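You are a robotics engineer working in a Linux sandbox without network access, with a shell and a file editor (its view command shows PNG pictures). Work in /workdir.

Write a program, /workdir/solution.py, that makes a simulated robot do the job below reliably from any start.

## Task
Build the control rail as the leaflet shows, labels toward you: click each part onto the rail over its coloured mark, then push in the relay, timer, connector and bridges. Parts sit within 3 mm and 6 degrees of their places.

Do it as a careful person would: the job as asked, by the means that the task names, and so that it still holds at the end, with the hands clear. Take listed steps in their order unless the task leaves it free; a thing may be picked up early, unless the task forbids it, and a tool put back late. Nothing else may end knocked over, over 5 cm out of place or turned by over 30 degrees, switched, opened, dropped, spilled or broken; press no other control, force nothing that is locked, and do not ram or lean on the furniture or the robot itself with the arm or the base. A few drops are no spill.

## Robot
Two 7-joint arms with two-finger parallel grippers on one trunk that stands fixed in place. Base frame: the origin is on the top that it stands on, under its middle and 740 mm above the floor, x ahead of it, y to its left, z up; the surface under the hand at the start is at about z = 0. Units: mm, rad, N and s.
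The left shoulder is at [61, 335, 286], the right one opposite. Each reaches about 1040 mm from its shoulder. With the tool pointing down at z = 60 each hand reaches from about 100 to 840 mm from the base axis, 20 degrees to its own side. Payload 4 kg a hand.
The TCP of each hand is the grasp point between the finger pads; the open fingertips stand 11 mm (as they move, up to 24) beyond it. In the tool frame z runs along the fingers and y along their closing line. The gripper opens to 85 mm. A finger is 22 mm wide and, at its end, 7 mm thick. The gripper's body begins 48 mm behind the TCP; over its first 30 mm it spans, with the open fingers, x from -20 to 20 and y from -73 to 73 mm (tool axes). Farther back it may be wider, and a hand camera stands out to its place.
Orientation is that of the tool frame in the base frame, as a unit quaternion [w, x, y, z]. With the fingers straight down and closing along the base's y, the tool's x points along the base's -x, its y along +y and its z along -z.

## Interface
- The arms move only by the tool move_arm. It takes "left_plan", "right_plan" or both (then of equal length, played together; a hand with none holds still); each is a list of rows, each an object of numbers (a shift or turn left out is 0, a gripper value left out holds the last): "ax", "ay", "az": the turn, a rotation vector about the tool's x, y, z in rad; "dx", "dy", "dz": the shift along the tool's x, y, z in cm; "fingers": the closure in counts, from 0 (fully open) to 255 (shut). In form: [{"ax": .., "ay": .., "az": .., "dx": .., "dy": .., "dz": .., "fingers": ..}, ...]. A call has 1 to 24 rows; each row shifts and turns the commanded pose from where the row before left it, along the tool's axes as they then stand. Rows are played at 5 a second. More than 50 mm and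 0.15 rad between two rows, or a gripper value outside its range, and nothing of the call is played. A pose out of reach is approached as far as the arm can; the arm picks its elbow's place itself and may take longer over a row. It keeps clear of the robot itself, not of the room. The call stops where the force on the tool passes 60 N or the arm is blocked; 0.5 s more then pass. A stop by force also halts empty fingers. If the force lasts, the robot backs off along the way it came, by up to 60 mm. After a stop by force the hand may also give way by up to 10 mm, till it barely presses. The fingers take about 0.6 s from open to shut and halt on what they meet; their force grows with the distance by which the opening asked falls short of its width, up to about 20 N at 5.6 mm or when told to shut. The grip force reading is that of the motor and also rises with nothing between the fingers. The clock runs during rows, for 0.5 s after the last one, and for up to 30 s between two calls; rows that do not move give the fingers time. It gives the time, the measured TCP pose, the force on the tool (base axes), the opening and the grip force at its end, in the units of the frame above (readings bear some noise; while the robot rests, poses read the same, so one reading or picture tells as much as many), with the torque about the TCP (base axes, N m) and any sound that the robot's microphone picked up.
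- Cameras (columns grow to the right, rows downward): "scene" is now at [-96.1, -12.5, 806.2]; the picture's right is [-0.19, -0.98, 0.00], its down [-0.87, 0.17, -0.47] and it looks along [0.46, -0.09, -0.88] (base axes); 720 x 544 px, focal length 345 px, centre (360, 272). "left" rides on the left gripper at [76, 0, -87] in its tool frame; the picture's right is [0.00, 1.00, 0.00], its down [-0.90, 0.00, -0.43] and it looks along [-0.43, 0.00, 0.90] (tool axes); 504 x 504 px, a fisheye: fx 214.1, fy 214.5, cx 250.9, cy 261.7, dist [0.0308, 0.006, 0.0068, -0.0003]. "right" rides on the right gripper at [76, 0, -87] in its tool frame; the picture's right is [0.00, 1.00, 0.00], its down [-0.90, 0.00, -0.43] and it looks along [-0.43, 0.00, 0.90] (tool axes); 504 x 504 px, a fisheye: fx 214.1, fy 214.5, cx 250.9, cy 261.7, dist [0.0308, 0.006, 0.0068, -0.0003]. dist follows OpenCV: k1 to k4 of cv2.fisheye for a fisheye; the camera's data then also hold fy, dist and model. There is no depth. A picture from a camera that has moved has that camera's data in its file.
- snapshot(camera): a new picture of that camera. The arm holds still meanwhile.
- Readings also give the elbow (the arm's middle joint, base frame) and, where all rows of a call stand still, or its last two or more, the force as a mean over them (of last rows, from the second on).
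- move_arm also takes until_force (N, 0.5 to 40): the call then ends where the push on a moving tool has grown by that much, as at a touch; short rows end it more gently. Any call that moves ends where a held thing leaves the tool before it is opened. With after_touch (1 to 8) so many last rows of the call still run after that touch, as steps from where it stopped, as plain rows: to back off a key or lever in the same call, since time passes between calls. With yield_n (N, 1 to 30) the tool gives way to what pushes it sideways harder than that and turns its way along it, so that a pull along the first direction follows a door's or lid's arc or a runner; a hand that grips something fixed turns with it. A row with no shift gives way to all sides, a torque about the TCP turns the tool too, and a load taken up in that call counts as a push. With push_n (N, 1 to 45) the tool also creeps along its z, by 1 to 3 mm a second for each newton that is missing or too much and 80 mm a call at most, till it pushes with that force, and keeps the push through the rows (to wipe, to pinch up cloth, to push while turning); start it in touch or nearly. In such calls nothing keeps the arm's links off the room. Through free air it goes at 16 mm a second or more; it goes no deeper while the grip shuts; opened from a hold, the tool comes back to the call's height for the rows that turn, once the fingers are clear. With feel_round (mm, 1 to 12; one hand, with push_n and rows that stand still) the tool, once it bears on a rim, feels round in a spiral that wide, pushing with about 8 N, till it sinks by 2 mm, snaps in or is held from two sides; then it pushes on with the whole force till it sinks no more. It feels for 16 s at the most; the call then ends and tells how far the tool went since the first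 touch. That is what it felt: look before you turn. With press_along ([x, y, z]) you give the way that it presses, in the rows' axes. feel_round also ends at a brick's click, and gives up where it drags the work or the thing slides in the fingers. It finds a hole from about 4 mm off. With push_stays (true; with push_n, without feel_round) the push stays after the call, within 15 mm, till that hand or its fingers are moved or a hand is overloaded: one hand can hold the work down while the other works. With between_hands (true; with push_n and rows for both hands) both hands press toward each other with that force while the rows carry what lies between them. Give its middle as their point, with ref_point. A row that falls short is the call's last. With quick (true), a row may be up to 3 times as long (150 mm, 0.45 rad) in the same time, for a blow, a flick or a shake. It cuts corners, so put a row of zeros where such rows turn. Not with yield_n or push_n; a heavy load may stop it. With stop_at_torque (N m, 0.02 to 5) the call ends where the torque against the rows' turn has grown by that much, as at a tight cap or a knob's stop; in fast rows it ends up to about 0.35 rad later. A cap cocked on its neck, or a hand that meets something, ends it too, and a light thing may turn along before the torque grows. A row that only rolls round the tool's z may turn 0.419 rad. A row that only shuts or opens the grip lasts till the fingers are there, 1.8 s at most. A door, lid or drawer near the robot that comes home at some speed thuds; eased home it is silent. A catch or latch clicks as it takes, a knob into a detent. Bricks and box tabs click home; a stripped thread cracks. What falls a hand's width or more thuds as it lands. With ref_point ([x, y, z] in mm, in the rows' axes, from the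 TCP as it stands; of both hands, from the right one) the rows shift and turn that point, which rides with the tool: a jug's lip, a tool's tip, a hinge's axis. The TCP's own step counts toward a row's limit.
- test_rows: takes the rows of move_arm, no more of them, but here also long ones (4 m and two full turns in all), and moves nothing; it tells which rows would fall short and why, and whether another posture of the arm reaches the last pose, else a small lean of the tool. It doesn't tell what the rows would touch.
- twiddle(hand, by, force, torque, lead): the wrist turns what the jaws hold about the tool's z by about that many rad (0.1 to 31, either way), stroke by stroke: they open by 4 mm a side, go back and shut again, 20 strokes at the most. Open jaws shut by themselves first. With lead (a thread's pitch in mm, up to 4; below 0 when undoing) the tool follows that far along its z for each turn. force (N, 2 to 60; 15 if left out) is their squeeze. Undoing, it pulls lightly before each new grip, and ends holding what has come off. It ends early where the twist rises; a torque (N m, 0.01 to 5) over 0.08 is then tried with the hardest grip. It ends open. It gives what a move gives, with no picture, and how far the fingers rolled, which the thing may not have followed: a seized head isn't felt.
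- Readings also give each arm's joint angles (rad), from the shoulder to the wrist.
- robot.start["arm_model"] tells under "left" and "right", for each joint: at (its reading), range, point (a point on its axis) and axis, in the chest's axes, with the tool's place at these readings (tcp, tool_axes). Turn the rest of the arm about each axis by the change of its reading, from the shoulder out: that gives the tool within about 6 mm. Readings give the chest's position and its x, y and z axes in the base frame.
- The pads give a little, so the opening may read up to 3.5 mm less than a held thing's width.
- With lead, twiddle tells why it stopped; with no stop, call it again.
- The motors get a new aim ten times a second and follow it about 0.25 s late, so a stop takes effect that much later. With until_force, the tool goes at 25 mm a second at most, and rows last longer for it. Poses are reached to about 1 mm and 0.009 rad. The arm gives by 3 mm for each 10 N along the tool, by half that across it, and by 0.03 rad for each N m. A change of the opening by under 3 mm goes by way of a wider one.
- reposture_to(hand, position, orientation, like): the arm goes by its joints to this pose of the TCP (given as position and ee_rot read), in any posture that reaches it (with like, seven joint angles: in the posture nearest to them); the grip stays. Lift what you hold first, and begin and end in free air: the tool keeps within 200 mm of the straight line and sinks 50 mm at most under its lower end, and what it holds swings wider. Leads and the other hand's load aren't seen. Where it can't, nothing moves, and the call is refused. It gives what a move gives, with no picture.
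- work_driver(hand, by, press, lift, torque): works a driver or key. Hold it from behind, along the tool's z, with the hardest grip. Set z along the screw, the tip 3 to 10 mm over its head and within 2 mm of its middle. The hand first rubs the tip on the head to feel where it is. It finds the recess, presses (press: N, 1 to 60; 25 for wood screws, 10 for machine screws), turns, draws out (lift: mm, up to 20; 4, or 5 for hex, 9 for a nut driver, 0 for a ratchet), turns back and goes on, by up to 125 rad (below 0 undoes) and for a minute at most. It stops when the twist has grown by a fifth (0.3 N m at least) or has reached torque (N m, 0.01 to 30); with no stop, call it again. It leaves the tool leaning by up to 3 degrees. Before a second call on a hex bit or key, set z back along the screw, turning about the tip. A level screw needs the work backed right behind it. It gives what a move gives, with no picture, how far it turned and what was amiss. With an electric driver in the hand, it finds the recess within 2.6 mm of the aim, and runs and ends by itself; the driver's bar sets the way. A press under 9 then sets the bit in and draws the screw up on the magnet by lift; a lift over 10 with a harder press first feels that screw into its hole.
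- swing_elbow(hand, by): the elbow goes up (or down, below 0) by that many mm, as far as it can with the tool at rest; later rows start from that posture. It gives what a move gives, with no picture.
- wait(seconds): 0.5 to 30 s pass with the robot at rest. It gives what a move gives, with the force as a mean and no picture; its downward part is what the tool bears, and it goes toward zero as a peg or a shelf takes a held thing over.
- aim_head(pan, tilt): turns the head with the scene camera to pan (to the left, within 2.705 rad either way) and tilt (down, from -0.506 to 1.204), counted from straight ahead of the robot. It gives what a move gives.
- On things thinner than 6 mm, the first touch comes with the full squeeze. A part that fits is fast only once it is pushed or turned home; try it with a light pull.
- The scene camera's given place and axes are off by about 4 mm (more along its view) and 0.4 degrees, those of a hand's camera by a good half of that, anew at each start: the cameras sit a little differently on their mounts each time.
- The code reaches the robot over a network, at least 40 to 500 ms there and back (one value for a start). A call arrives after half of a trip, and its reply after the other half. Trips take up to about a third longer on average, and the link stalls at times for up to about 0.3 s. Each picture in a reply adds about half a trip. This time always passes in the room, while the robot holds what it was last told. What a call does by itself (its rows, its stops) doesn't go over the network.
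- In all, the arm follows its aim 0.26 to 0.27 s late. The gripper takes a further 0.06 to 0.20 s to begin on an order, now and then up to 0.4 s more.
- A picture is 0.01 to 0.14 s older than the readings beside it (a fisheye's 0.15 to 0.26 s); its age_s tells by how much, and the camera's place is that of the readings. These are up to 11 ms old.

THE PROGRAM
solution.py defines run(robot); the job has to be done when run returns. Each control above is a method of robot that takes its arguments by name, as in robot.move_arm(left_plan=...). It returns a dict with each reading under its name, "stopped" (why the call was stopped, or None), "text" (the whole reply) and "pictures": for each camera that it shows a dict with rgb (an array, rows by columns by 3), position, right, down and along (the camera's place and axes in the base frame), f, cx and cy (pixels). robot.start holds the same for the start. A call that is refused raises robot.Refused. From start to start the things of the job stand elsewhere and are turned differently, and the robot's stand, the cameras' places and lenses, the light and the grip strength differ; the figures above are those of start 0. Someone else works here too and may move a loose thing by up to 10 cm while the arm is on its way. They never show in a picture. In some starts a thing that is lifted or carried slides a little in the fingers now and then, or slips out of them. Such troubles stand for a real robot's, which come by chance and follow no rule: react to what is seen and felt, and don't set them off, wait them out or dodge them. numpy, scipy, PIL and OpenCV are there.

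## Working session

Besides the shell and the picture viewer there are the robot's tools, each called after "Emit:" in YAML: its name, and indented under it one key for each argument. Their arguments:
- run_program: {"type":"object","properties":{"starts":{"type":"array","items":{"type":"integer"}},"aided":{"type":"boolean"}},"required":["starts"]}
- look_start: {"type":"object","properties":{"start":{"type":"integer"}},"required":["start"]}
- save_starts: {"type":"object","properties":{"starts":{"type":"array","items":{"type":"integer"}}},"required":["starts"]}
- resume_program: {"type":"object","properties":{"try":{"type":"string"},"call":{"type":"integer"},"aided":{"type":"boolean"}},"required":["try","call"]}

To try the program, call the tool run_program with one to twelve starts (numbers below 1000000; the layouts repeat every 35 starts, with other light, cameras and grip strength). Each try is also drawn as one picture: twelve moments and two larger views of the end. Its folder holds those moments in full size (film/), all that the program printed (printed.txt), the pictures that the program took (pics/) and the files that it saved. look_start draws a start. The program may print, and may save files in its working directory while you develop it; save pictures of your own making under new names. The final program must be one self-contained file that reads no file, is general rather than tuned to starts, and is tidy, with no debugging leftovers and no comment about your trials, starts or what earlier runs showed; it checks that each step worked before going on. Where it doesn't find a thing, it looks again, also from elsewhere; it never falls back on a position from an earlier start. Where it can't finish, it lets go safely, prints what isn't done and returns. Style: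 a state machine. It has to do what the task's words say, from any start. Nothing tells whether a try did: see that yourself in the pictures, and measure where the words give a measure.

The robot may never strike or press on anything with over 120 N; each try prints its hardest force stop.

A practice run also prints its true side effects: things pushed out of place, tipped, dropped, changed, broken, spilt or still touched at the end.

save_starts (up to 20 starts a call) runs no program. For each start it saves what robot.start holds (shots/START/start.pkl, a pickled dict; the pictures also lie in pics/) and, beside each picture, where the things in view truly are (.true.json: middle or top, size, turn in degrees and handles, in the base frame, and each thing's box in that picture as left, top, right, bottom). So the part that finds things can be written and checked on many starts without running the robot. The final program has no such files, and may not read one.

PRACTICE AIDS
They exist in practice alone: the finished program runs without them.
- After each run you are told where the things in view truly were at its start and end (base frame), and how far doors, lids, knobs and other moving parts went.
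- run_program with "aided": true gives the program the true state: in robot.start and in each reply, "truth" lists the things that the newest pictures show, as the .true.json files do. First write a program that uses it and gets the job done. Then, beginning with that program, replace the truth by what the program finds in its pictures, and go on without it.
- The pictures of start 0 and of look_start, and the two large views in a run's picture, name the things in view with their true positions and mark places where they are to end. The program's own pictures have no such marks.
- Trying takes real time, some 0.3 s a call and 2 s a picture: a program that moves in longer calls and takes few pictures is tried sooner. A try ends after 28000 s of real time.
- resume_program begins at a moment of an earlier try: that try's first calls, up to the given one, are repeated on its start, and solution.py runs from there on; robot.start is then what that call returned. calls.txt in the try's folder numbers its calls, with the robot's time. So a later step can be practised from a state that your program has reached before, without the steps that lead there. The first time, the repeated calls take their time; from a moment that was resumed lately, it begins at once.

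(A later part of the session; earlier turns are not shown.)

```bash
cd /workdir; dev/L 011 95 200 170
```

```text
 95 223s r 3x[-0.4 -0.1 2.0] [310.3 11.4 71.5] F [-0.1 -0.3 -1. ] g 56.1 19.8 
 96 224s r 3x[-0.1 -0.3 2.0] [310. 11.7 69.7] F [ 0.6 0.4 -0.6] g 56.1 19.4 
 97 226s r 3x[-0.4 0.0 2.0] [310.1 11. 67.6] F [-0.1 0.3 -0.7] g 56.1 20.0 
 98 227s r 3x[0.3 -0.1 2.0] [309.8 11. 66.3] F [-1.3 0.2 0.9] g 56.1 19.8 
 99 229s r 3x[0.3 0.2 2.0] [310. 11.6 65.5] F [-0.5 1. 3.6] g 56.1 19.7 heard: snap
 100 230s r 1x[0.0 0.0 -0.8] [310. 11.6 65.5] F [0. 1. 3.2] g 56.1 19.8 
 101 232s r 1x[0.0 0.0 0.0] f69 [310. 11.6 65.5] F [-0.9 -0.3 -0.4] g 62.4 0.1 
 102 233s r 3x[0.2 0.0 -20.0] [309.9 11.5 84.5] F [-0.1 -0.3 -0.7] g 62.4 0.0 
 103 235s r 3x[0.4 0.1 -32.1] [309. 10.8 116.6] F [-0.5 -0.5 0.5] g 62.4 0.1 
verify breaker cpu 38
 104 236s r 1x[0.0 0.0 0.0] f0 [309.1 11. 116.7] F [ 0.4 -0.7 -0.2] g 85.2 0.0 
 view 28 right
plan breaker cpu 38
approach breaker cpu 39
 106 241s repo r [ 401.2 -327. 113.5] F [-0.1 0.3 -0.5] g 85.2 0.0 
 107 246s repo r [ 212.9 -532. 108.7] F [ 0.1 -0.4 0.8] g 85.2 0.0 
 108 247s r 1x[0.0 0.0 0.0] [ 213. -531.9 108.7] F [-0.6 -1. -0.5] g 85.2 0.0 
 view 29 right
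grasp breaker cpu 39
 PICK [ 210. -528. 31.] up 0 right carry tip [ 4. 0. 43.] w 36 51 lean 0 cost 3.0 seen 0.61 147
 110 249s r 1x[0.8 -1.0 18.5] f102 {'uf': 8} [ 211.4 -531.3 89.6] F [0. 0.5 0.1] g 51.4 0.2 
 111 251s r 7x[-0.5 0.1 20.4] {'uf': 6} [ 211.7 -531.9 70.1] F [-0.9 0.2 0.3] g 51.4 0.1 
 112 252s r 1x[0.1 0.1 3.9] [ 211.6 -531.5 67. ] F [ 0.7 -0.4 0.3] g 51.4 0.1 
 113 253s r 1x[-0.2 -0.0 0.7] [ 212.7 -531.7 65.8] F [-0.7 -0.3 0.2] g 51.4 0.2 
 114 254s r 1x[0.3 -0.7 -0.3] [ 211.9 -531.4 65.6] F [-1. 0.8 -0.3] g 51.4 0.0 
 115 256s r 1x[0.0 0.0 0.0] f255 [ 211.9 -531.5 65.8] F [ 0. -0.1 0.6] g 36.0 19.8 
 view 30 right
 117 258s r 3x[0.0 0.0 -20.0] [ 211.4 -532.3 85.6] F [ 0. -1.7 0.3] g 36.0 20.5 
 118 259s r 5x[0.4 0.7 -78.8] [ 212.2 -531.3 164.4] F [-0.3 0.4 -0.3] g 36.0 20.6 
carry breaker cpu 39
 119 264s repo r [ 389.1 -334.6 167.2] F [ 0.9 0. -0.6] g 36.0 19.9 
 120 268s repo r [310.7 -21.8 163.9] F [ 0.6 0.6 -0.7] g 36.0 19.9 
 121 269s r 1x[0.0 0.0 0.0] [310.8 -22. 164.1] F [-0.4 -0.2 -0.9] g 36.0 19.8 
 view 31 right
carry breaker cpu 39
 123 271s repo r [309.9 -21.1 174.1] F [-0.2 -0.1 -1.2] g 36.0 20.0 
 124 272s r 1x[0.0 0.0 0.0] [310. -21. 173.8] F [-0.2 0.5 -0.5] g 36.0 19.8 
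 view 32 right
insert breaker cpu 40
 126 276s r 4x[-6.0 -0.3 68.4] {'uf': 6} [308.8 -26.8 104.7] F [-0.2 -0.2 -1.1] g 36.0 19.8 
 view 33 right
 128 278s r 1x[0.3 0.1 6.3] [309. -26.5 98.8] F [ 0.2 0.7 -1.2] g 36.0 19.6 
 129 279s r 3x[0.0 0.0 0.0] [309.1 -26.5 99.1] F [ 0.2 -0.5 -0.6] g 36.0 19.3 
 130 281s r 3x[0.7 -0.2 2.1] [308.9 -26.5 97.6] F [ 0.2 -0.5 -0.4] g 36.0 20.0 
 131 282s r 3x[0.7 -0.0 2.0] [309.1 -25.4 95.3] F [ 0.2 0.8 -0.9] g 36.0 19.9 
 132 283s r 3x[-0.4 -0.2 2.0] [309.3 -25.7 93.8] F [-0.5 -0.7 -0.6] g 36.0 19.9 
 133 285s r 3x[-0.1 -0.4 2.0] [309.5 -25.5 91.4] F [ 1. -1.1 -0.5] g 36.0 19.8 
 134 286s r 3x[-0.3 -0.6 2.0] [309.6 -25.1 90.1] F [2. 0.4 0.1] g 36.0 20.1 
 135 288s r 3x[-0.7 -0.7 2.0] [309.8 -25. 88.8] F [4. 0.4 2.9] g 36.0 19.7 heard: snap
 136 289s r 1x[0.0 0.0 -0.6] [309.8 -25. 88.8] F [4.6 0.6 2.2] g 36.0 19.6 
 137 291s r 1x[0.0 0.0 0.0] f129 [309.8 -24.5 88.7] F [-0.2 -0.2 0.8] g 42.2 0.1 
 138 292s r 3x[1.2 -0.0 -20.0] [307.2 -25.4 108.5] F [ 0.5 -0.2 -0.3] g 42.2 0.1 
 139 294s r 2x[1.7 2.5 -12.5] [309.9 -25.5 121.2] F [0.3 0.3 0.3] g 42.2 0.0 
verify black socket cpu 40
 140 295s r 1x[0.0 0.0 0.0] f0 [309.9 -25.5 120.9] F [ 0.6 0.7 -0.5] g 85.1 0.1 
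 view 34 right
plan black socket cpu 40
approach black socket cpu 41
 142 301s repo r [ 526.1 -507.3 108.6] F [-0.6 -0.2 -0.7] g 85.1 0.1 
 143 302s r 1x[0.0 0.0 0.0] [ 526.2 -507. 108.8] F [ 0.1 -0.8 0. ] g 85.1 0.1 
 view 35 right
grasp black socket cpu 41
 PICK [ 525. -506. 14.] up 0 right carry tip [-2. 0. 4.] w 56 71 lean 0 cost 2.0 seen 0.66 366
 145 306s r 2x[-0.5 -0.8 58.0] f42 {'uf': 8} [ 524.7 -507.5 50.9] F [-0.7 0. -0.4] g 71.0 0.0 
 146 309s r 9x[-0.5 0.8 24.0] {'uf': 6} [ 526.5 -508.2 26.8] F [ 0.1 -0.1 -0.1] g 71.0 0.1 
 147 310s r 1x[0.6 -0.8 2.9] [ 525.5 -508.2 23.3] F [ 0.9 0.3 -0.3] g 71.0 0.1 
 148 311s r 1x[0.3 0.2 -0.5] [ 525.9 -508. 24.7] F [ 0.7 -0.7 -0.8] g 71.0 0.1 
 149 312s r 1x[0.2 -0.2 0.6] [ 525.7 -508.1 23.2] F [-0.8 -0.2 0.6] g 71.0 0.0 
 150 313s r 1x[0.3 -0.0 -0.6] [ 524.9 -507.6 24.4] F [-0.6 -0.5 0.3] g 71.0 0.0 
 151 314s r 1x[-0.3 0.5 0.4] [ 525.7 -507.4 23.4] F [-0.6 0.8 1. ] g 71.0 0.0 
 152 316s r 1x[0.0 0.0 0.0] f255 [ 525.8 -507.2 23.6] F [ 0.3 -0.1 -0.4] g 56.0 19.6 
 view 36 right
 154 318s r 3x[-0.0 0.0 -20.0] [ 526.4 -507.9 44.2] F [ 0. -0.3 -0.7] g 56.0 19.8 
 155 320s r 5x[0.7 -0.3 -77.3] [ 524.9 -507.1 120.8] F [ 0.1 -1.6 0.2] g 56.0 19.9 
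carry black socket cpu 41
 156 325s repo r [309.3 -40.2 121.5] F [ 0.6 -0.5 0.4] g 56.0 19.7 
 157 326s r 1x[0.0 0.0 0.0] [309.6 -40.3 121.5] F [ 0. -0.3 0.2] g 56.0 20.2 
 view 37 right
insert black socket cpu 41
 159 330s r 4x[-5.6 0.1 68.7] {'uf': 6} [309.6 -45.6 52.3] F [ 0.2 0.8 -0.3] g 56.0 19.8 
 view 38 right
 161 332s r 1x[4.5 0.4 3.1] [310.4 -41.3 49.1] F [-0.1 0.8 -1.5] g 56.0 19.5 
 162 333s r 3x[0.0 0.0 0.0] [310.3 -41.2 49.1] F [ 0.1 -0.7 -0.6] g 56.0 19.8 
 163 335s r 3x[1.2 -0.3 1.9] [310.5 -40.5 47.8] F [ 0.5 -0.6 -0.9] g 56.0 19.8 
 164 336s r 3x[0.5 -0.5 2.0] [309.6 -40.5 45.6] F [ 0.2 -3. 1.2] g 56.0 19.8 
 165 338s r 3x[0.5 0.4 2.0] [309.3 -40.6 43.4] F [-0.1 -2.7 0.6] g 56.0 19.6 
 166 339s r 3x[0.6 0.7 2.0] [310.5 -40.4 41.3] F [ 0.3 -2.9 0.1] g 56.0 20.2 
 167 340s r 3x[0.3 -0.5 2.0] [309.8 -40.4 39.9] F [ 0.8 -3. 1.5] g 56.0 19.7 
 168 342s r 3x[0.2 0.0 2.0] [309.9 -40.4 39.5] F [ 0.2 -3.6 5.3] g 56.0 20.3 
 169 343s r 3x[0.2 0.0 2.0] [310. -40.2 38.2] F [-1.5 -4.4 7.5] g 56.0 19.8 
 170 345s r 3x[0.2 0.0 2.0] [310. -40.2 37.8] F [-0.8 -5.5 11.7] g 56.0 19.4 heard: snap
 171 346s r 1x[-0.3 -0.0 -4.1] [310. -40.2 37.7] F [-0.7 -2.8 0.4] g 56.0 19.6 
 172 347s r 1x[0.0 0.0 0.0] f69 [310.4 -39.1 37.7] F [-0.3 0.3 -0.5] g 62.2 0.0 
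 173 348s r 3x[-1.8 0.0 -19.9] [310.2 -39.1 57.1] F [ 0.5 -0.4 -1. ] g 62.2 0.1 
 174 350s r 5x[-5.3 0.3 -60.1] [311.5 -39.3 118.5] F [-0.4 0.6 0.1] g 62.2 0.2 
verify teal socket cpu 42
 175 352s r 1x[0.0 0.0 0.0] f0 [311.4 -39.4 118.2] F [ 0. 0.9 -0.3] g 85.2 0.1 
 view 39 right
plan teal socket cpu 42
approach teal socket cpu 42
 177 358s repo r [ 433.8 -516.9 108.7] F [-0.2 -0.1 0.7] g 85.2 0.2 
 178 359s r 1x[0.0 0.0 0.0] [ 433.9 -516.5 108.8] F [-0.5 0.5 1. ] g 85.2 0.2 
 view 40 right
grasp teal socket cpu 43
 PICK [ 434. -515. 14.] up 0 right carry tip [-2. 0. 4.] w 56 71 lean 0 cost 2.0 seen 0.69 475
 180 362s r 2x[-0.3 -0.1 58.0] f42 {'uf': 8} [ 433.7 -517.6 50.4] F [-0.2 0.6 -0.2] g 71.2 0.0 
 181 365s r 8x[0.7 -0.6 23.5] {'uf': 6} [ 434.4 -515.7 27.4] F [ 0. -0.8 0. ] g 71.2 0.1 
 182 366s r 1x[-1.3 -0.4 3.5] [ 432.7 -516.6 24.1] F [ 0.8 -0.3 0.5] g 71.2 0.0 
 183 367s r 1x[0.2 0.6 0.2] [ 433.8 -517.2 24.1] F [ 0.1 -0.1 -0.5] g 71.2 0.1 
 184 369s r 1x[0.0 0.0 0.0] f255 [ 433.7 -517.2 23.9] F [ 0.8 -0.5 0. ] g 56.3 20.1 
 view 41 right
 186 371s r 3x[-0.0 -0.0 -20.0] [ 433.9 -517. 44.4] F [-0.4 -0.3 0. ] g 56.3 19.7 
 187 372s r 5x[-0.3 0.1 -78.2] [ 433.4 -517.5 122.2] F [ 0.2 0.6 -0.4] g 56.3 19.9 
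carry teal socket cpu 43
 188 377s repo r [309.4 -63. 122.3] F [-0.1 -0.4 -0.5] g 56.3 19.4 
 189 378s r 1x[0.0 0.0 0.0] [309.7 -63.2 122.2] F [-0.4 -0.7 -0.2] g 56.3 19.5 
 view 42 right
insert teal socket cpu 43
 191 382s r 4x[-4.2 0.3 68.0] {'uf': 6} [309.3 -68.1 54.9] F [0.8 0. 0.6] g 56.3 20.3 
 view 43 right
 193 384s r 1x[4.0 0.6 3.7] [310.2 -64.6 51.1] F [ 0.5 -1.6 -0.9] g 56.3 19.8 
 194 385s r 3x[0.0 0.0 0.0] [310.3 -64.5 51.3] F [ 0. -2.3 -0.4] g 56.3 20.2 
 195 387s r 3x[1.0 -0.4 2.0] [310.4 -64.7 50.1] F [ 1.3 -3.8 0.9] g 56.3 19.7 
 196 388s r 3x[1.2 -0.4 2.1] [309.8 -64.8 47.2] F [ 0.2 -6.8 1.6] g 56.3 19.9 
 197 390s r 3x[-0.1 0.0 2.0] [309.9 -64.6 44.8] F [-0.4 -7.3 2.9] g 56.3 20.0 
 198 391s r 3x[-0.1 0.0 2.0] [309.8 -64.6 44.1] F [ 1.8 -8.3 4.4] g 56.3 19.5 
 199 392s r 3x[-0.1 0.0 2.0] [310. -64.7 43.2] F [-0.5 -8.4 6.1] g 56.3 19.5 
 200 394s r 3x[-0.1 0.0 2.0] [310. -64.7 42.7] F [-1.8 -8.5 10.5] g 56.3 19.7 
```

```bash
cd /workdir; dev/L 011 560 650 150; echo ......; dev/L 011 672 700 150; echo .....; dev/L 011 880 895 150
```

```text
 560 1000s l 1x[0.0 0.0 0.0] [ 127.1 -126.6 109.1] F [ 0.2 -1. 0.4] g 85.4 0.0 
 view 98 left
grasp relay cpu 80
 PICK [ 130. -127. 18.] up 0 left carry tip [-3. 0. 12.] w 29 44 lean 0 cost 1.9 seen 0.70 204
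 562 1003s l 2x[-0.1 0.4 44.5] f123 {'uf': 8} [ 127.2 -126.2 64.5] F [-0.2 1.3 0.4] g 44.6 0.1 
 563 1006s l 9x[-0.4 0.8 25.7] {'uf': 6} [ 126.4 -128.6 37.6] F [-1.2 0. 0.5] g 44.6 0.1 
 564 1007s l 1x[0.5 -1.7 1.8] [ 126.7 -126.4 35.9] F [0.2 0.2 0.5] g 44.6 0.1 
 565 1008s l 1x[0.0 0.0 0.0] f255 [ 126.7 -126.5 35.9] F [0.4 0. 0.3] g 28.7 20.0 
 view 99 left
 567 1010s l 3x[-0.0 0.0 -20.0] [ 126.7 -126.2 56.4] F [-0.2 0.3 -0.7] g 28.7 19.8 
 568 1012s l 5x[-0.2 0.3 -75.3] [ 126.8 -126.5 132.2] F [ 0.7 0.3 -0.2] g 28.7 19.7 
carry relay cpu 80
 569 1016s repo l [311.2 -42.3 131.9] F [ 0.2 -0.3 -0.9] g 28.7 20.1 
 570 1017s l 1x[0.0 0.0 0.0] [311. -42.4 131.7] F [-0.4 -0.2 -0.4] g 28.7 19.7 
 view 100 left
insert relay cpu 80
 572 1020s l 3x[0.7 -1.4 41.1] {'uf': 6} [309.2 -41.5 90. ] F [-0.9 0.6 -1.1] g 28.7 19.6 
 view 101 left
 574 1022s l 1x[4.1 0.9 -2.9] [310.6 -39.8 94.7] F [-0.4 -2.3 0.9] g 28.7 19.6 
 575 1023s l 3x[0.0 0.0 0.0] [310.8 -39.7 94.4] F [-0.5 -2.4 0.1] g 28.7 19.7 
 576 1025s l 3x[2.1 -0.7 2.2] [310.8 -39.5 92.8] F [ 0.3 -5.2 1.7] g 28.7 19.4 
 577 1026s l 3x[1.9 -0.7 2.2] [310.1 -39.2 92. ] F [ 0.8 -8.2 2.3] g 28.7 19.6 
 578 1028s l 3x[-0.1 -0.0 2.0] [309.6 -39.1 90.3] F [ 1. -8.4 1. ] g 28.7 19.6 
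 579 1029s l 3x[1.5 0.5 2.1] [309.4 -39. 88.9] F [ 0.5 -12.1 1.6] g 28.7 19.8 
 580 1030s l 3x[1.4 0.7 2.1] [309.9 -39.2 87.8] F [ -0.4 -12.7 4.4] g 28.7 19.5 
 581 1032s l 3x[-0.2 -0.0 2.0] [310.1 -39.1 86. ] F [ -0.3 -13.9 2.3] g 28.7 20.1 
 582 1033s l 3x[-0.2 -0.0 2.0] [310.3 -38.9 83.9] F [ -0.3 -12.4 3.4] g 28.7 19.7 
 583 1035s l 3x[-0.2 -0.0 2.0] [310.4 -39.2 81.7] F [ 0.3 -11.8 2.8] g 28.7 19.5 
 584 1036s l 3x[-0.2 -0.0 2.0] [310.5 -39.2 79.8] F [ -0.3 -12.1 3.8] g 28.7 19.7 
 585 1038s l 3x[-0.2 -0.0 2.0] [310.2 -39.2 77.9] F [ -0.3 -12.8 3.4] g 28.7 19.8 
 586 1039s l 3x[-0.2 -0.0 2.0] [310.3 -39. 76.7] F [ -1. -11.8 5.6] g 28.7 19.4 
 587 1040s l 3x[-0.2 -0.0 2.0] [310.2 -39. 76.4] F [ -1.6 -11. 8.1] g 28.7 20.0 
 588 1042s l 3x[-0.2 -0.0 2.0] [310.2 -39.3 76.1] F [-1.8 -9.8 12.7] g 28.7 19.9 
 589 1043s l 3x[-0.2 -0.0 2.0] [310.2 -39.3 76. ] F [ -1.7 -10.1 15.9] g 28.7 20.2 
 590 1045s l 3x[-0.2 -0.0 2.0] [310.3 -39.3 75.9] F [-2.4 -8. 19.9] g 28.7 19.6 
SETBACK the relay did not go in
recover relay cpu 80
 591 1046s l 3x[1.7 0.0 -19.9] [309.6 -37.3 83.1] F [ 0.3 -11.6 -4.7] g 28.7 19.9 
SETBACK the left hand did not get to [310. -39. 96.]: it fell short
recover relay cpu 80
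 592 1048s l 3x[1.6 -0.0 -19.9] [310. -36.8 102.8] F [ 0.5 -10.6 -5. ] g 28.7 19.5 
 593 1049s l 3x[2.4 -0.5 -34.3] [310. -31.9 136.9] F [-1.5 0.3 -0.2] g 28.7 20.0 
set_down relay cpu 80
 594 1052s repo l [ 131. -127. 136.9] F [-0.7 -0.1 -0.2] g 28.7 19.8 
 595 1053s l 1x[0.0 0.0 0.0] [ 131.2 -127. 136.9] F [-0.5 -0.3 -1.5] g 28.7 19.6 
 view 102 left
set_down relay cpu 81
 597 1055s repo l [ 128.2 -129.7 133.8] F [ 0.2 0.2 -0.4] g 28.7 20.4 
 598 1056s l 1x[0.0 0.0 0.0] [ 128.4 -129.7 133.4] F [ 0.9 -0.2 -0.7] g 28.7 19.7 
 view 103 left
 600 1061s l 3x[-1.6 -0.3 88.7] {'uf': 6} [ 129.1 -128.2 44.3] F [-0.4 -0.2 0.3] g 28.7 19.9 
 601 1062s l 1x[-1.1 0.3 1.3] [ 128.8 -129.8 43.7] F [-0.2 0. -0.6] g 28.7 19.6 
 602 1063s l 1x[0.0 -0.4 0.9] [ 128.1 -129.6 42.3] F [-0.6 0.2 0.7] g 28.7 20.4 
 603 1065s l 10x[-0.2 -0.0 12.0] {'uf': 2.5} [ 127.7 -129.7 35.7] F [ 0.8 -0.5 1.1] g 28.7 19.4 stopped in row 8 (left hand): the force on the tool ch
 604 1066s l 1x[0.0 0.0 0.0] f132 [ 127.7 -129.7 35.6] F [ 0.2 -0.8 0.3] g 41.0 0.0 
 605 1068s l 3x[0.4 0.0 -20.0] [ 128.9 -129.7 55.6] F [ 0. -0.1 0.1] g 41.0 0.0 
 606 1070s l 5x[0.4 -0.9 -65.2] [ 127.1 -130. 121.2] F [-0.2 -0.6 0.2] g 41.0 0.0 
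 607 1072s l 1x[0.0 0.0 0.0] f0 [ 127.1 -129.9 120.9] F [ 0. -0.5 -0.1] g 85.0 0.0 
 view 104 left
plan relay cpu 82
approach relay cpu 83
 609 1075s repo l [ 127.9 -130.3 108.5] F [-1.1 -0.1 -0.6] g 85.0 0.0 
 610 1076s l 1x[0.0 0.0 0.0] [ 127.8 -130.2 108.9] F [ 0.6 0.1 -1.1] g 85.0 0.1 
 view 105 left
grasp relay cpu 83
 PICK [ 130. -128. 18.] up 0 left carry tip [-3. 0. 12.] w 29 44 lean 0 cost 1.9 seen 0.70 199
 612 1079s l 2x[0.4 0.5 44.3] f123 {'uf': 8} [ 129.1 -130. 64.2] F [-0.4 -0.1 -0.2] g 44.4 0.0 
 613 1082s l 9x[-0.7 -0.3 25.4] {'uf': 6} [ 128.5 -130.7 39.4] F [ 0.2 -0.2 -0.6] g 44.4 0.0 
 614 1083s l 1x[0.3 -0.4 3.6] [ 128.8 -130.3 35.5] F [ 0.6 -0.3 -0.3] g 44.4 0.0 
 615 1084s l 1x[0.0 0.0 0.0] f255 [ 128.7 -130.5 35.8] F [-0.5 -0.1 0.9] g 28.4 19.9 
 view 106 left
 617 1086s l 3x[0.1 -0.0 -20.0] [ 128.2 -129.9 55.9] F [-0.6 0.3 0.2] g 28.4 19.5 
 618 1088s l 5x[0.1 0.8 -77.2] [ 128.7 -130.7 133.1] F [ 0. 0.2 -0.1] g 28.4 19.5 
carry relay cpu 83
 619 1090s repo l [309.9 -41.3 133.1] F [ 0.8 0.4 -0.3] g 28.4 20.6 
 620 1091s l 1x[0.0 0.0 0.0] [309.7 -41.5 133.1] F [ 0.8 0.3 -0.8] g 28.4 20.0 
 view 107 left
insert relay cpu 84
 622 1095s l 3x[1.8 -0.5 42.4] {'uf': 6} [309.4 -38.6 90.7] F [-0.3 0.6 -0.4] g 28.4 20.0 
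 view 108 left
 624 1096s l 1x[1.4 0.4 1.3] [310. -37.8 90. ] F [ 0.4 0.3 -0.4] g 28.4 19.7 
 625 1098s l 3x[0.0 0.0 0.0] [309.8 -37.8 89.8] F [0.1 0. 0. ] g 28.4 19.6 
 626 1099s l 3x[0.6 0.0 2.0] [309.9 -37. 87.3] F [-0.6 -0.1 -0.3] g 28.4 19.9 
 627 1100s l 3x[-0.2 -0.1 2.0] [310. -37.5 85.5] F [-0.1 -0.4 -0.4] g 28.4 19.5 
 628 1102s l 3x[0.3 -0.2 2.0] [310. -37.4 83.4] F [ 0.1 -0.1 0.3] g 28.4 19.7 
 629 1103s l 3x[0.2 -0.2 2.0] [309.8 -37.4 81.3] F [0.5 0.5 0.4] g 28.4 19.9 
 630 1105s l 3x[0.2 0.0 2.0] [309.7 -37.3 79.3] F [-0.1 0.3 -0.5] g 28.4 20.2 
 631 1106s l 3x[0.1 0.1 2.0] [309.4 -37.2 77.4] F [-0.1 0.1 -0.6] g 28.4 19.7 
 632 1108s l 3x[-0.0 0.4 2.0] [309.5 -37.3 75.7] F [-0.3 -0.9 2.5] g 28.4 20.1 
 633 1109s l 3x[0.0 0.0 2.0] [309.6 -37.4 74.8] F [-0.4 -2. 2.5] g 28.4 20.1 
 634 1110s l 3x[0.0 -0.0 2.0] [309.6 -37.7 73.9] F [-0.1 -0.5 5.3] g 28.4 19.9 
 635 1112s l 3x[0.0 0.0 2.0] [309.5 -37.6 72.8] F [-1. -0.2 7.7] g 28.4 19.5 
 636 1113s l 3x[0.0 -0.0 2.0] [309.8 -37.8 70.2] F [-1.3 -0.8 6.5] g 28.4 19.6 heard: snap
 637 1114s l 1x[-0.0 0.0 -1.8] [309.8 -37.8 70.1] F [-0.4 -1.3 2.7] g 28.4 19.7 
 638 1116s l 1x[0.0 0.0 0.0] f150 [309.4 -36.7 68.9] F [0.2 1.5 0.2] g 35.0 0.1 
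 639 1117s l 3x[-0.1 -0.0 -20.0] [310.5 -37.1 89.6] F [-0.2 -0.4 -1.4] g 35.0 0.0 
 640 1119s l 3x[0.1 -1.0 -31.8] [308.8 -38. 120.7] F [-0.2 -0.4 1.1] g 35.0 0.1 
verify timer cpu 84
 641 1120s l 1x[0.0 0.0 0.0] f0 [308.8 -37.9 120.4] F [ 0.7 0.4 -0.8] g 84.7 0.0 
 view 109 left
plan timer cpu 84
approach timer cpu 85
 643 1125s repo r [ 494.5 -375.7 109.1] F [0.5 0.1 0.1] g 85.2 0.0 
 644 1126s r 1x[0.0 0.0 0.0] [ 494.4 -375.8 109. ] F [-1.1 -0.1 1.1] g 85.2 0.1 
 view 110 right
grasp timer cpu 85
 PICK [ 492. -378. 18.] up 0 right carry tip [ 2. -0. 12.] w 29 44 lean 0 cost 2.7 seen 0.65 189
 646 1129s r 2x[-0.6 -0.5 44.4] f123 {'uf': 8} [ 492.9 -375.9 64.3] F [0. 0.8 0.5] g 44.6 0.1 
 647 1131s r 9x[0.4 0.5 25.5] {'uf': 6} [ 494.5 -377. 38.9] F [ 0.1 0.2 -1. ] g 44.6 0.1 
 648 1133s r 1x[0.4 -1.3 3.1] [ 493.5 -375.3 36.3] F [-0.4 0.9 -0.1] g 44.6 0.0 
 649 1134s r 1x[-0.4 0.4 0.4] [ 493.9 -375.8 35.7] F [-0.2 0.8 -0.1] g 44.6 0.1 
 650 1135s r 1x[0.0 0.0 0.0] f255 [ 494. -376. 35.8] F [-0.4 -1.6 0.1] g 28.6 20.0 
 view 111 right
......
 672 1175s r 9x[-0.2 -0.4 25.5] {'uf': 6} [161.5 115.5 39.3] F [ 0.3 -0.5 0.3] g 44.5 0.0 
 673 1176s r 1x[-0.3 -0.0 3.5] [161.2 114.7 35.9] F [ 0.9 -0.2 -0.4] g 44.5 0.0 
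 674 1178s r 1x[0.0 0.0 0.0] f255 [161.3 114.8 36.1] F [ 0.4 -0.4 -0.4] g 29.4 19.4 
 view 115 right
 676 1180s r 3x[0.0 0.0 -20.0] [161.4 115.3 56.7] F [ 0.4 0.1 -0.4] g 29.4 19.7 
 677 1182s r 5x[-0.5 -0.1 -78.6] [161.1 114.1 135.5] F [ 0.3 1. -0.2] g 29.4 19.8 
carry timer cpu 87
 678 1184s repo r [311. -56. 135.5] F [-0.2 0.3 0.3] g 29.4 20.0 
 679 1185s r 1x[0.0 0.0 0.0] [310.6 -55.8 135.2] F [-0.3 0.7 -0.3] g 29.4 19.4 
 view 116 right
insert timer cpu 88
 681 1188s r 3x[1.0 -0.9 40.6] {'uf': 6} [308.6 -55.2 93.9] F [-0.6 0.5 0. ] g 29.4 19.8 
 view 117 right
 683 1190s r 1x[1.2 1.4 0.2] [310.7 -55. 93.6] F [ 0.5 -0.6 -0.4] g 29.4 19.5 
 684 1191s r 3x[0.0 0.0 0.0] [310.8 -54.8 93.7] F [0. 0.2 0.8] g 29.4 19.7 
 685 1193s r 3x[0.8 -0.8 2.0] [309.9 -53.9 92.6] F [ 0.9 -1.3 0.1] g 29.4 20.1 
 686 1194s r 3x[-0.1 0.1 2.0] [310.3 -53.6 92. ] F [ 0.5 -1.2 1.9] g 29.4 20.3 
 687 1196s r 3x[-0.4 -0.3 2.0] [309.7 -53.9 88. ] F [-0.3 -0.4 -0.4] g 29.4 19.5 
 688 1197s r 3x[-0.1 0.3 2.0] [309.8 -54.1 86. ] F [ 0.8 -0.9 -0.2] g 29.4 19.9 
 689 1198s r 3x[0.1 0.2 2.0] [309.8 -53.9 84.6] F [-0.4 0.1 -0.2] g 29.4 19.7 
 690 1200s r 3x[-0.1 0.2 2.0] [310.5 -54.5 82. ] F [-0.4 -0.5 0.3] g 29.4 19.9 
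 691 1201s r 3x[0.5 -0.5 2.0] [309.6 -54. 80. ] F [ 0.3 0.5 -0.5] g 29.4 19.5 
 692 1203s r 3x[-0.0 0.4 2.0] [309.8 -54.3 78.6] F [ 0.3 -0.4 0.3] g 29.4 19.3 
 693 1204s r 3x[0.3 0.2 2.0] [310.3 -53.8 77.8] F [-1.8 -2. 2.9] g 29.4 19.6 
 694 1206s r 3x[0.0 0.0 2.0] [310.5 -53.5 77.6] F [-0.3 -1.5 6.9] g 29.4 19.9 
 695 1207s r 3x[-0.0 -0.0 2.0] [310.7 -53.1 77.5] F [-1.5 -2.4 11.5] g 29.4 20.0 
 696 1208s r 3x[-0.0 -0.0 2.0] [310.7 -53.3 77.3] F [-2.3 -2.7 15.7] g 29.4 19.7 
 697 1210s r 3x[-0.0 -0.0 2.0] [310.8 -53.4 77.2] F [-2.8 -3. 20.6] g 29.4 20.1 
SETBACK the timer did not go in
recover timer cpu 88
 698 1211s r 3x[0.1 -0.0 -20.0] [310.7 -53.4 88.5] F [ 0.7 -0.4 -1.2] g 28.9 19.9 
SETBACK the right hand did not get to [311. -53. 97.]: it fell short
recover timer cpu 88
 699 1213s r 3x[0.0 -0.0 -20.0] [310.6 -53.9 108.3] F [-0.4 -0.6 -0.1] g 28.9 19.5 
 700 1214s r 3x[0.5 0.1 -29.6] [310.5 -52.6 138.1] F [ 0.5 -0.2 0.1] g 28.9 19.8 
set_down timer cpu 88
.....
 881 1549s r 3x[-0.2 0.2 41.8] {'uf': 6} [309.4 -56.9 92.9] F [ 0.1 -0.6 -0.4] g 28.8 19.7 
 view 148 right
 883 1550s r 1x[-1.1 0.7 4.6] [311.2 -57.5 88.3] F [ 0.6 -0.2 -0.2] g 28.8 19.9 
 884 1552s r 3x[0.0 0.0 0.0] [311.3 -57.6 88.3] F [-0.1 0.2 -0.1] g 28.8 20.1 
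 885 1553s r 3x[-0.3 -1.2 2.0] [310. -58.4 86.3] F [ 0.3 0.8 -0.3] g 28.8 20.0 
 886 1555s r 3x[0.5 0.1 2.0] [310.3 -57.8 84.6] F [-1. -0.1 -1. ] g 28.8 19.8 
 887 1556s r 3x[-0.1 -0.2 2.0] [310.2 -57.4 83.5] F [-0.2 0.2 0.3] g 28.8 19.8 
 888 1558s r 3x[-0.5 -0.1 2.0] [310.2 -57.7 83. ] F [-0.5 0.5 3.7] g 28.8 19.2 
 889 1559s r 3x[0.1 -0.0 2.0] [310.2 -57.7 83. ] F [-1.6 0.6 9.1] g 28.8 19.8 
 890 1560s r 3x[0.1 -0.0 2.0] [310.1 -57.6 82.8] F [-2.1 -0.2 14.7] g 28.8 19.8 
 891 1562s r 3x[0.1 -0.0 2.0] [310.1 -57.6 82.8] F [-1.2 -1.3 17.3] g 28.8 20.5 
 892 1563s r 3x[0.1 -0.0 2.0] [310.1 -57.5 82.7] F [-1.8 -1.6 23.3] g 28.8 19.8 
SETBACK the timer did not go in
recover timer cpu 123
 893 1565s r 3x[-1.0 0.0 -20.0] [309.7 -58.4 92.3] F [0.4 0.6 0.3] g 28.8 19.6 
SETBACK the right hand did not get to [310. -57. 103.]: it fell short
recover timer cpu 123
 894 1566s r 3x[-0.9 -0.0 -20.0] [309.6 -58.7 113. ] F [ 0.8 -0.8 -0.5] g 28.8 20.2 
 895 1567s r 2x[-0.5 -0.1 -19.6] [310. -57.9 132.2] F [ 0.3 0. -0.7] g 28.8 20.3 
set_down timer cpu 123
```

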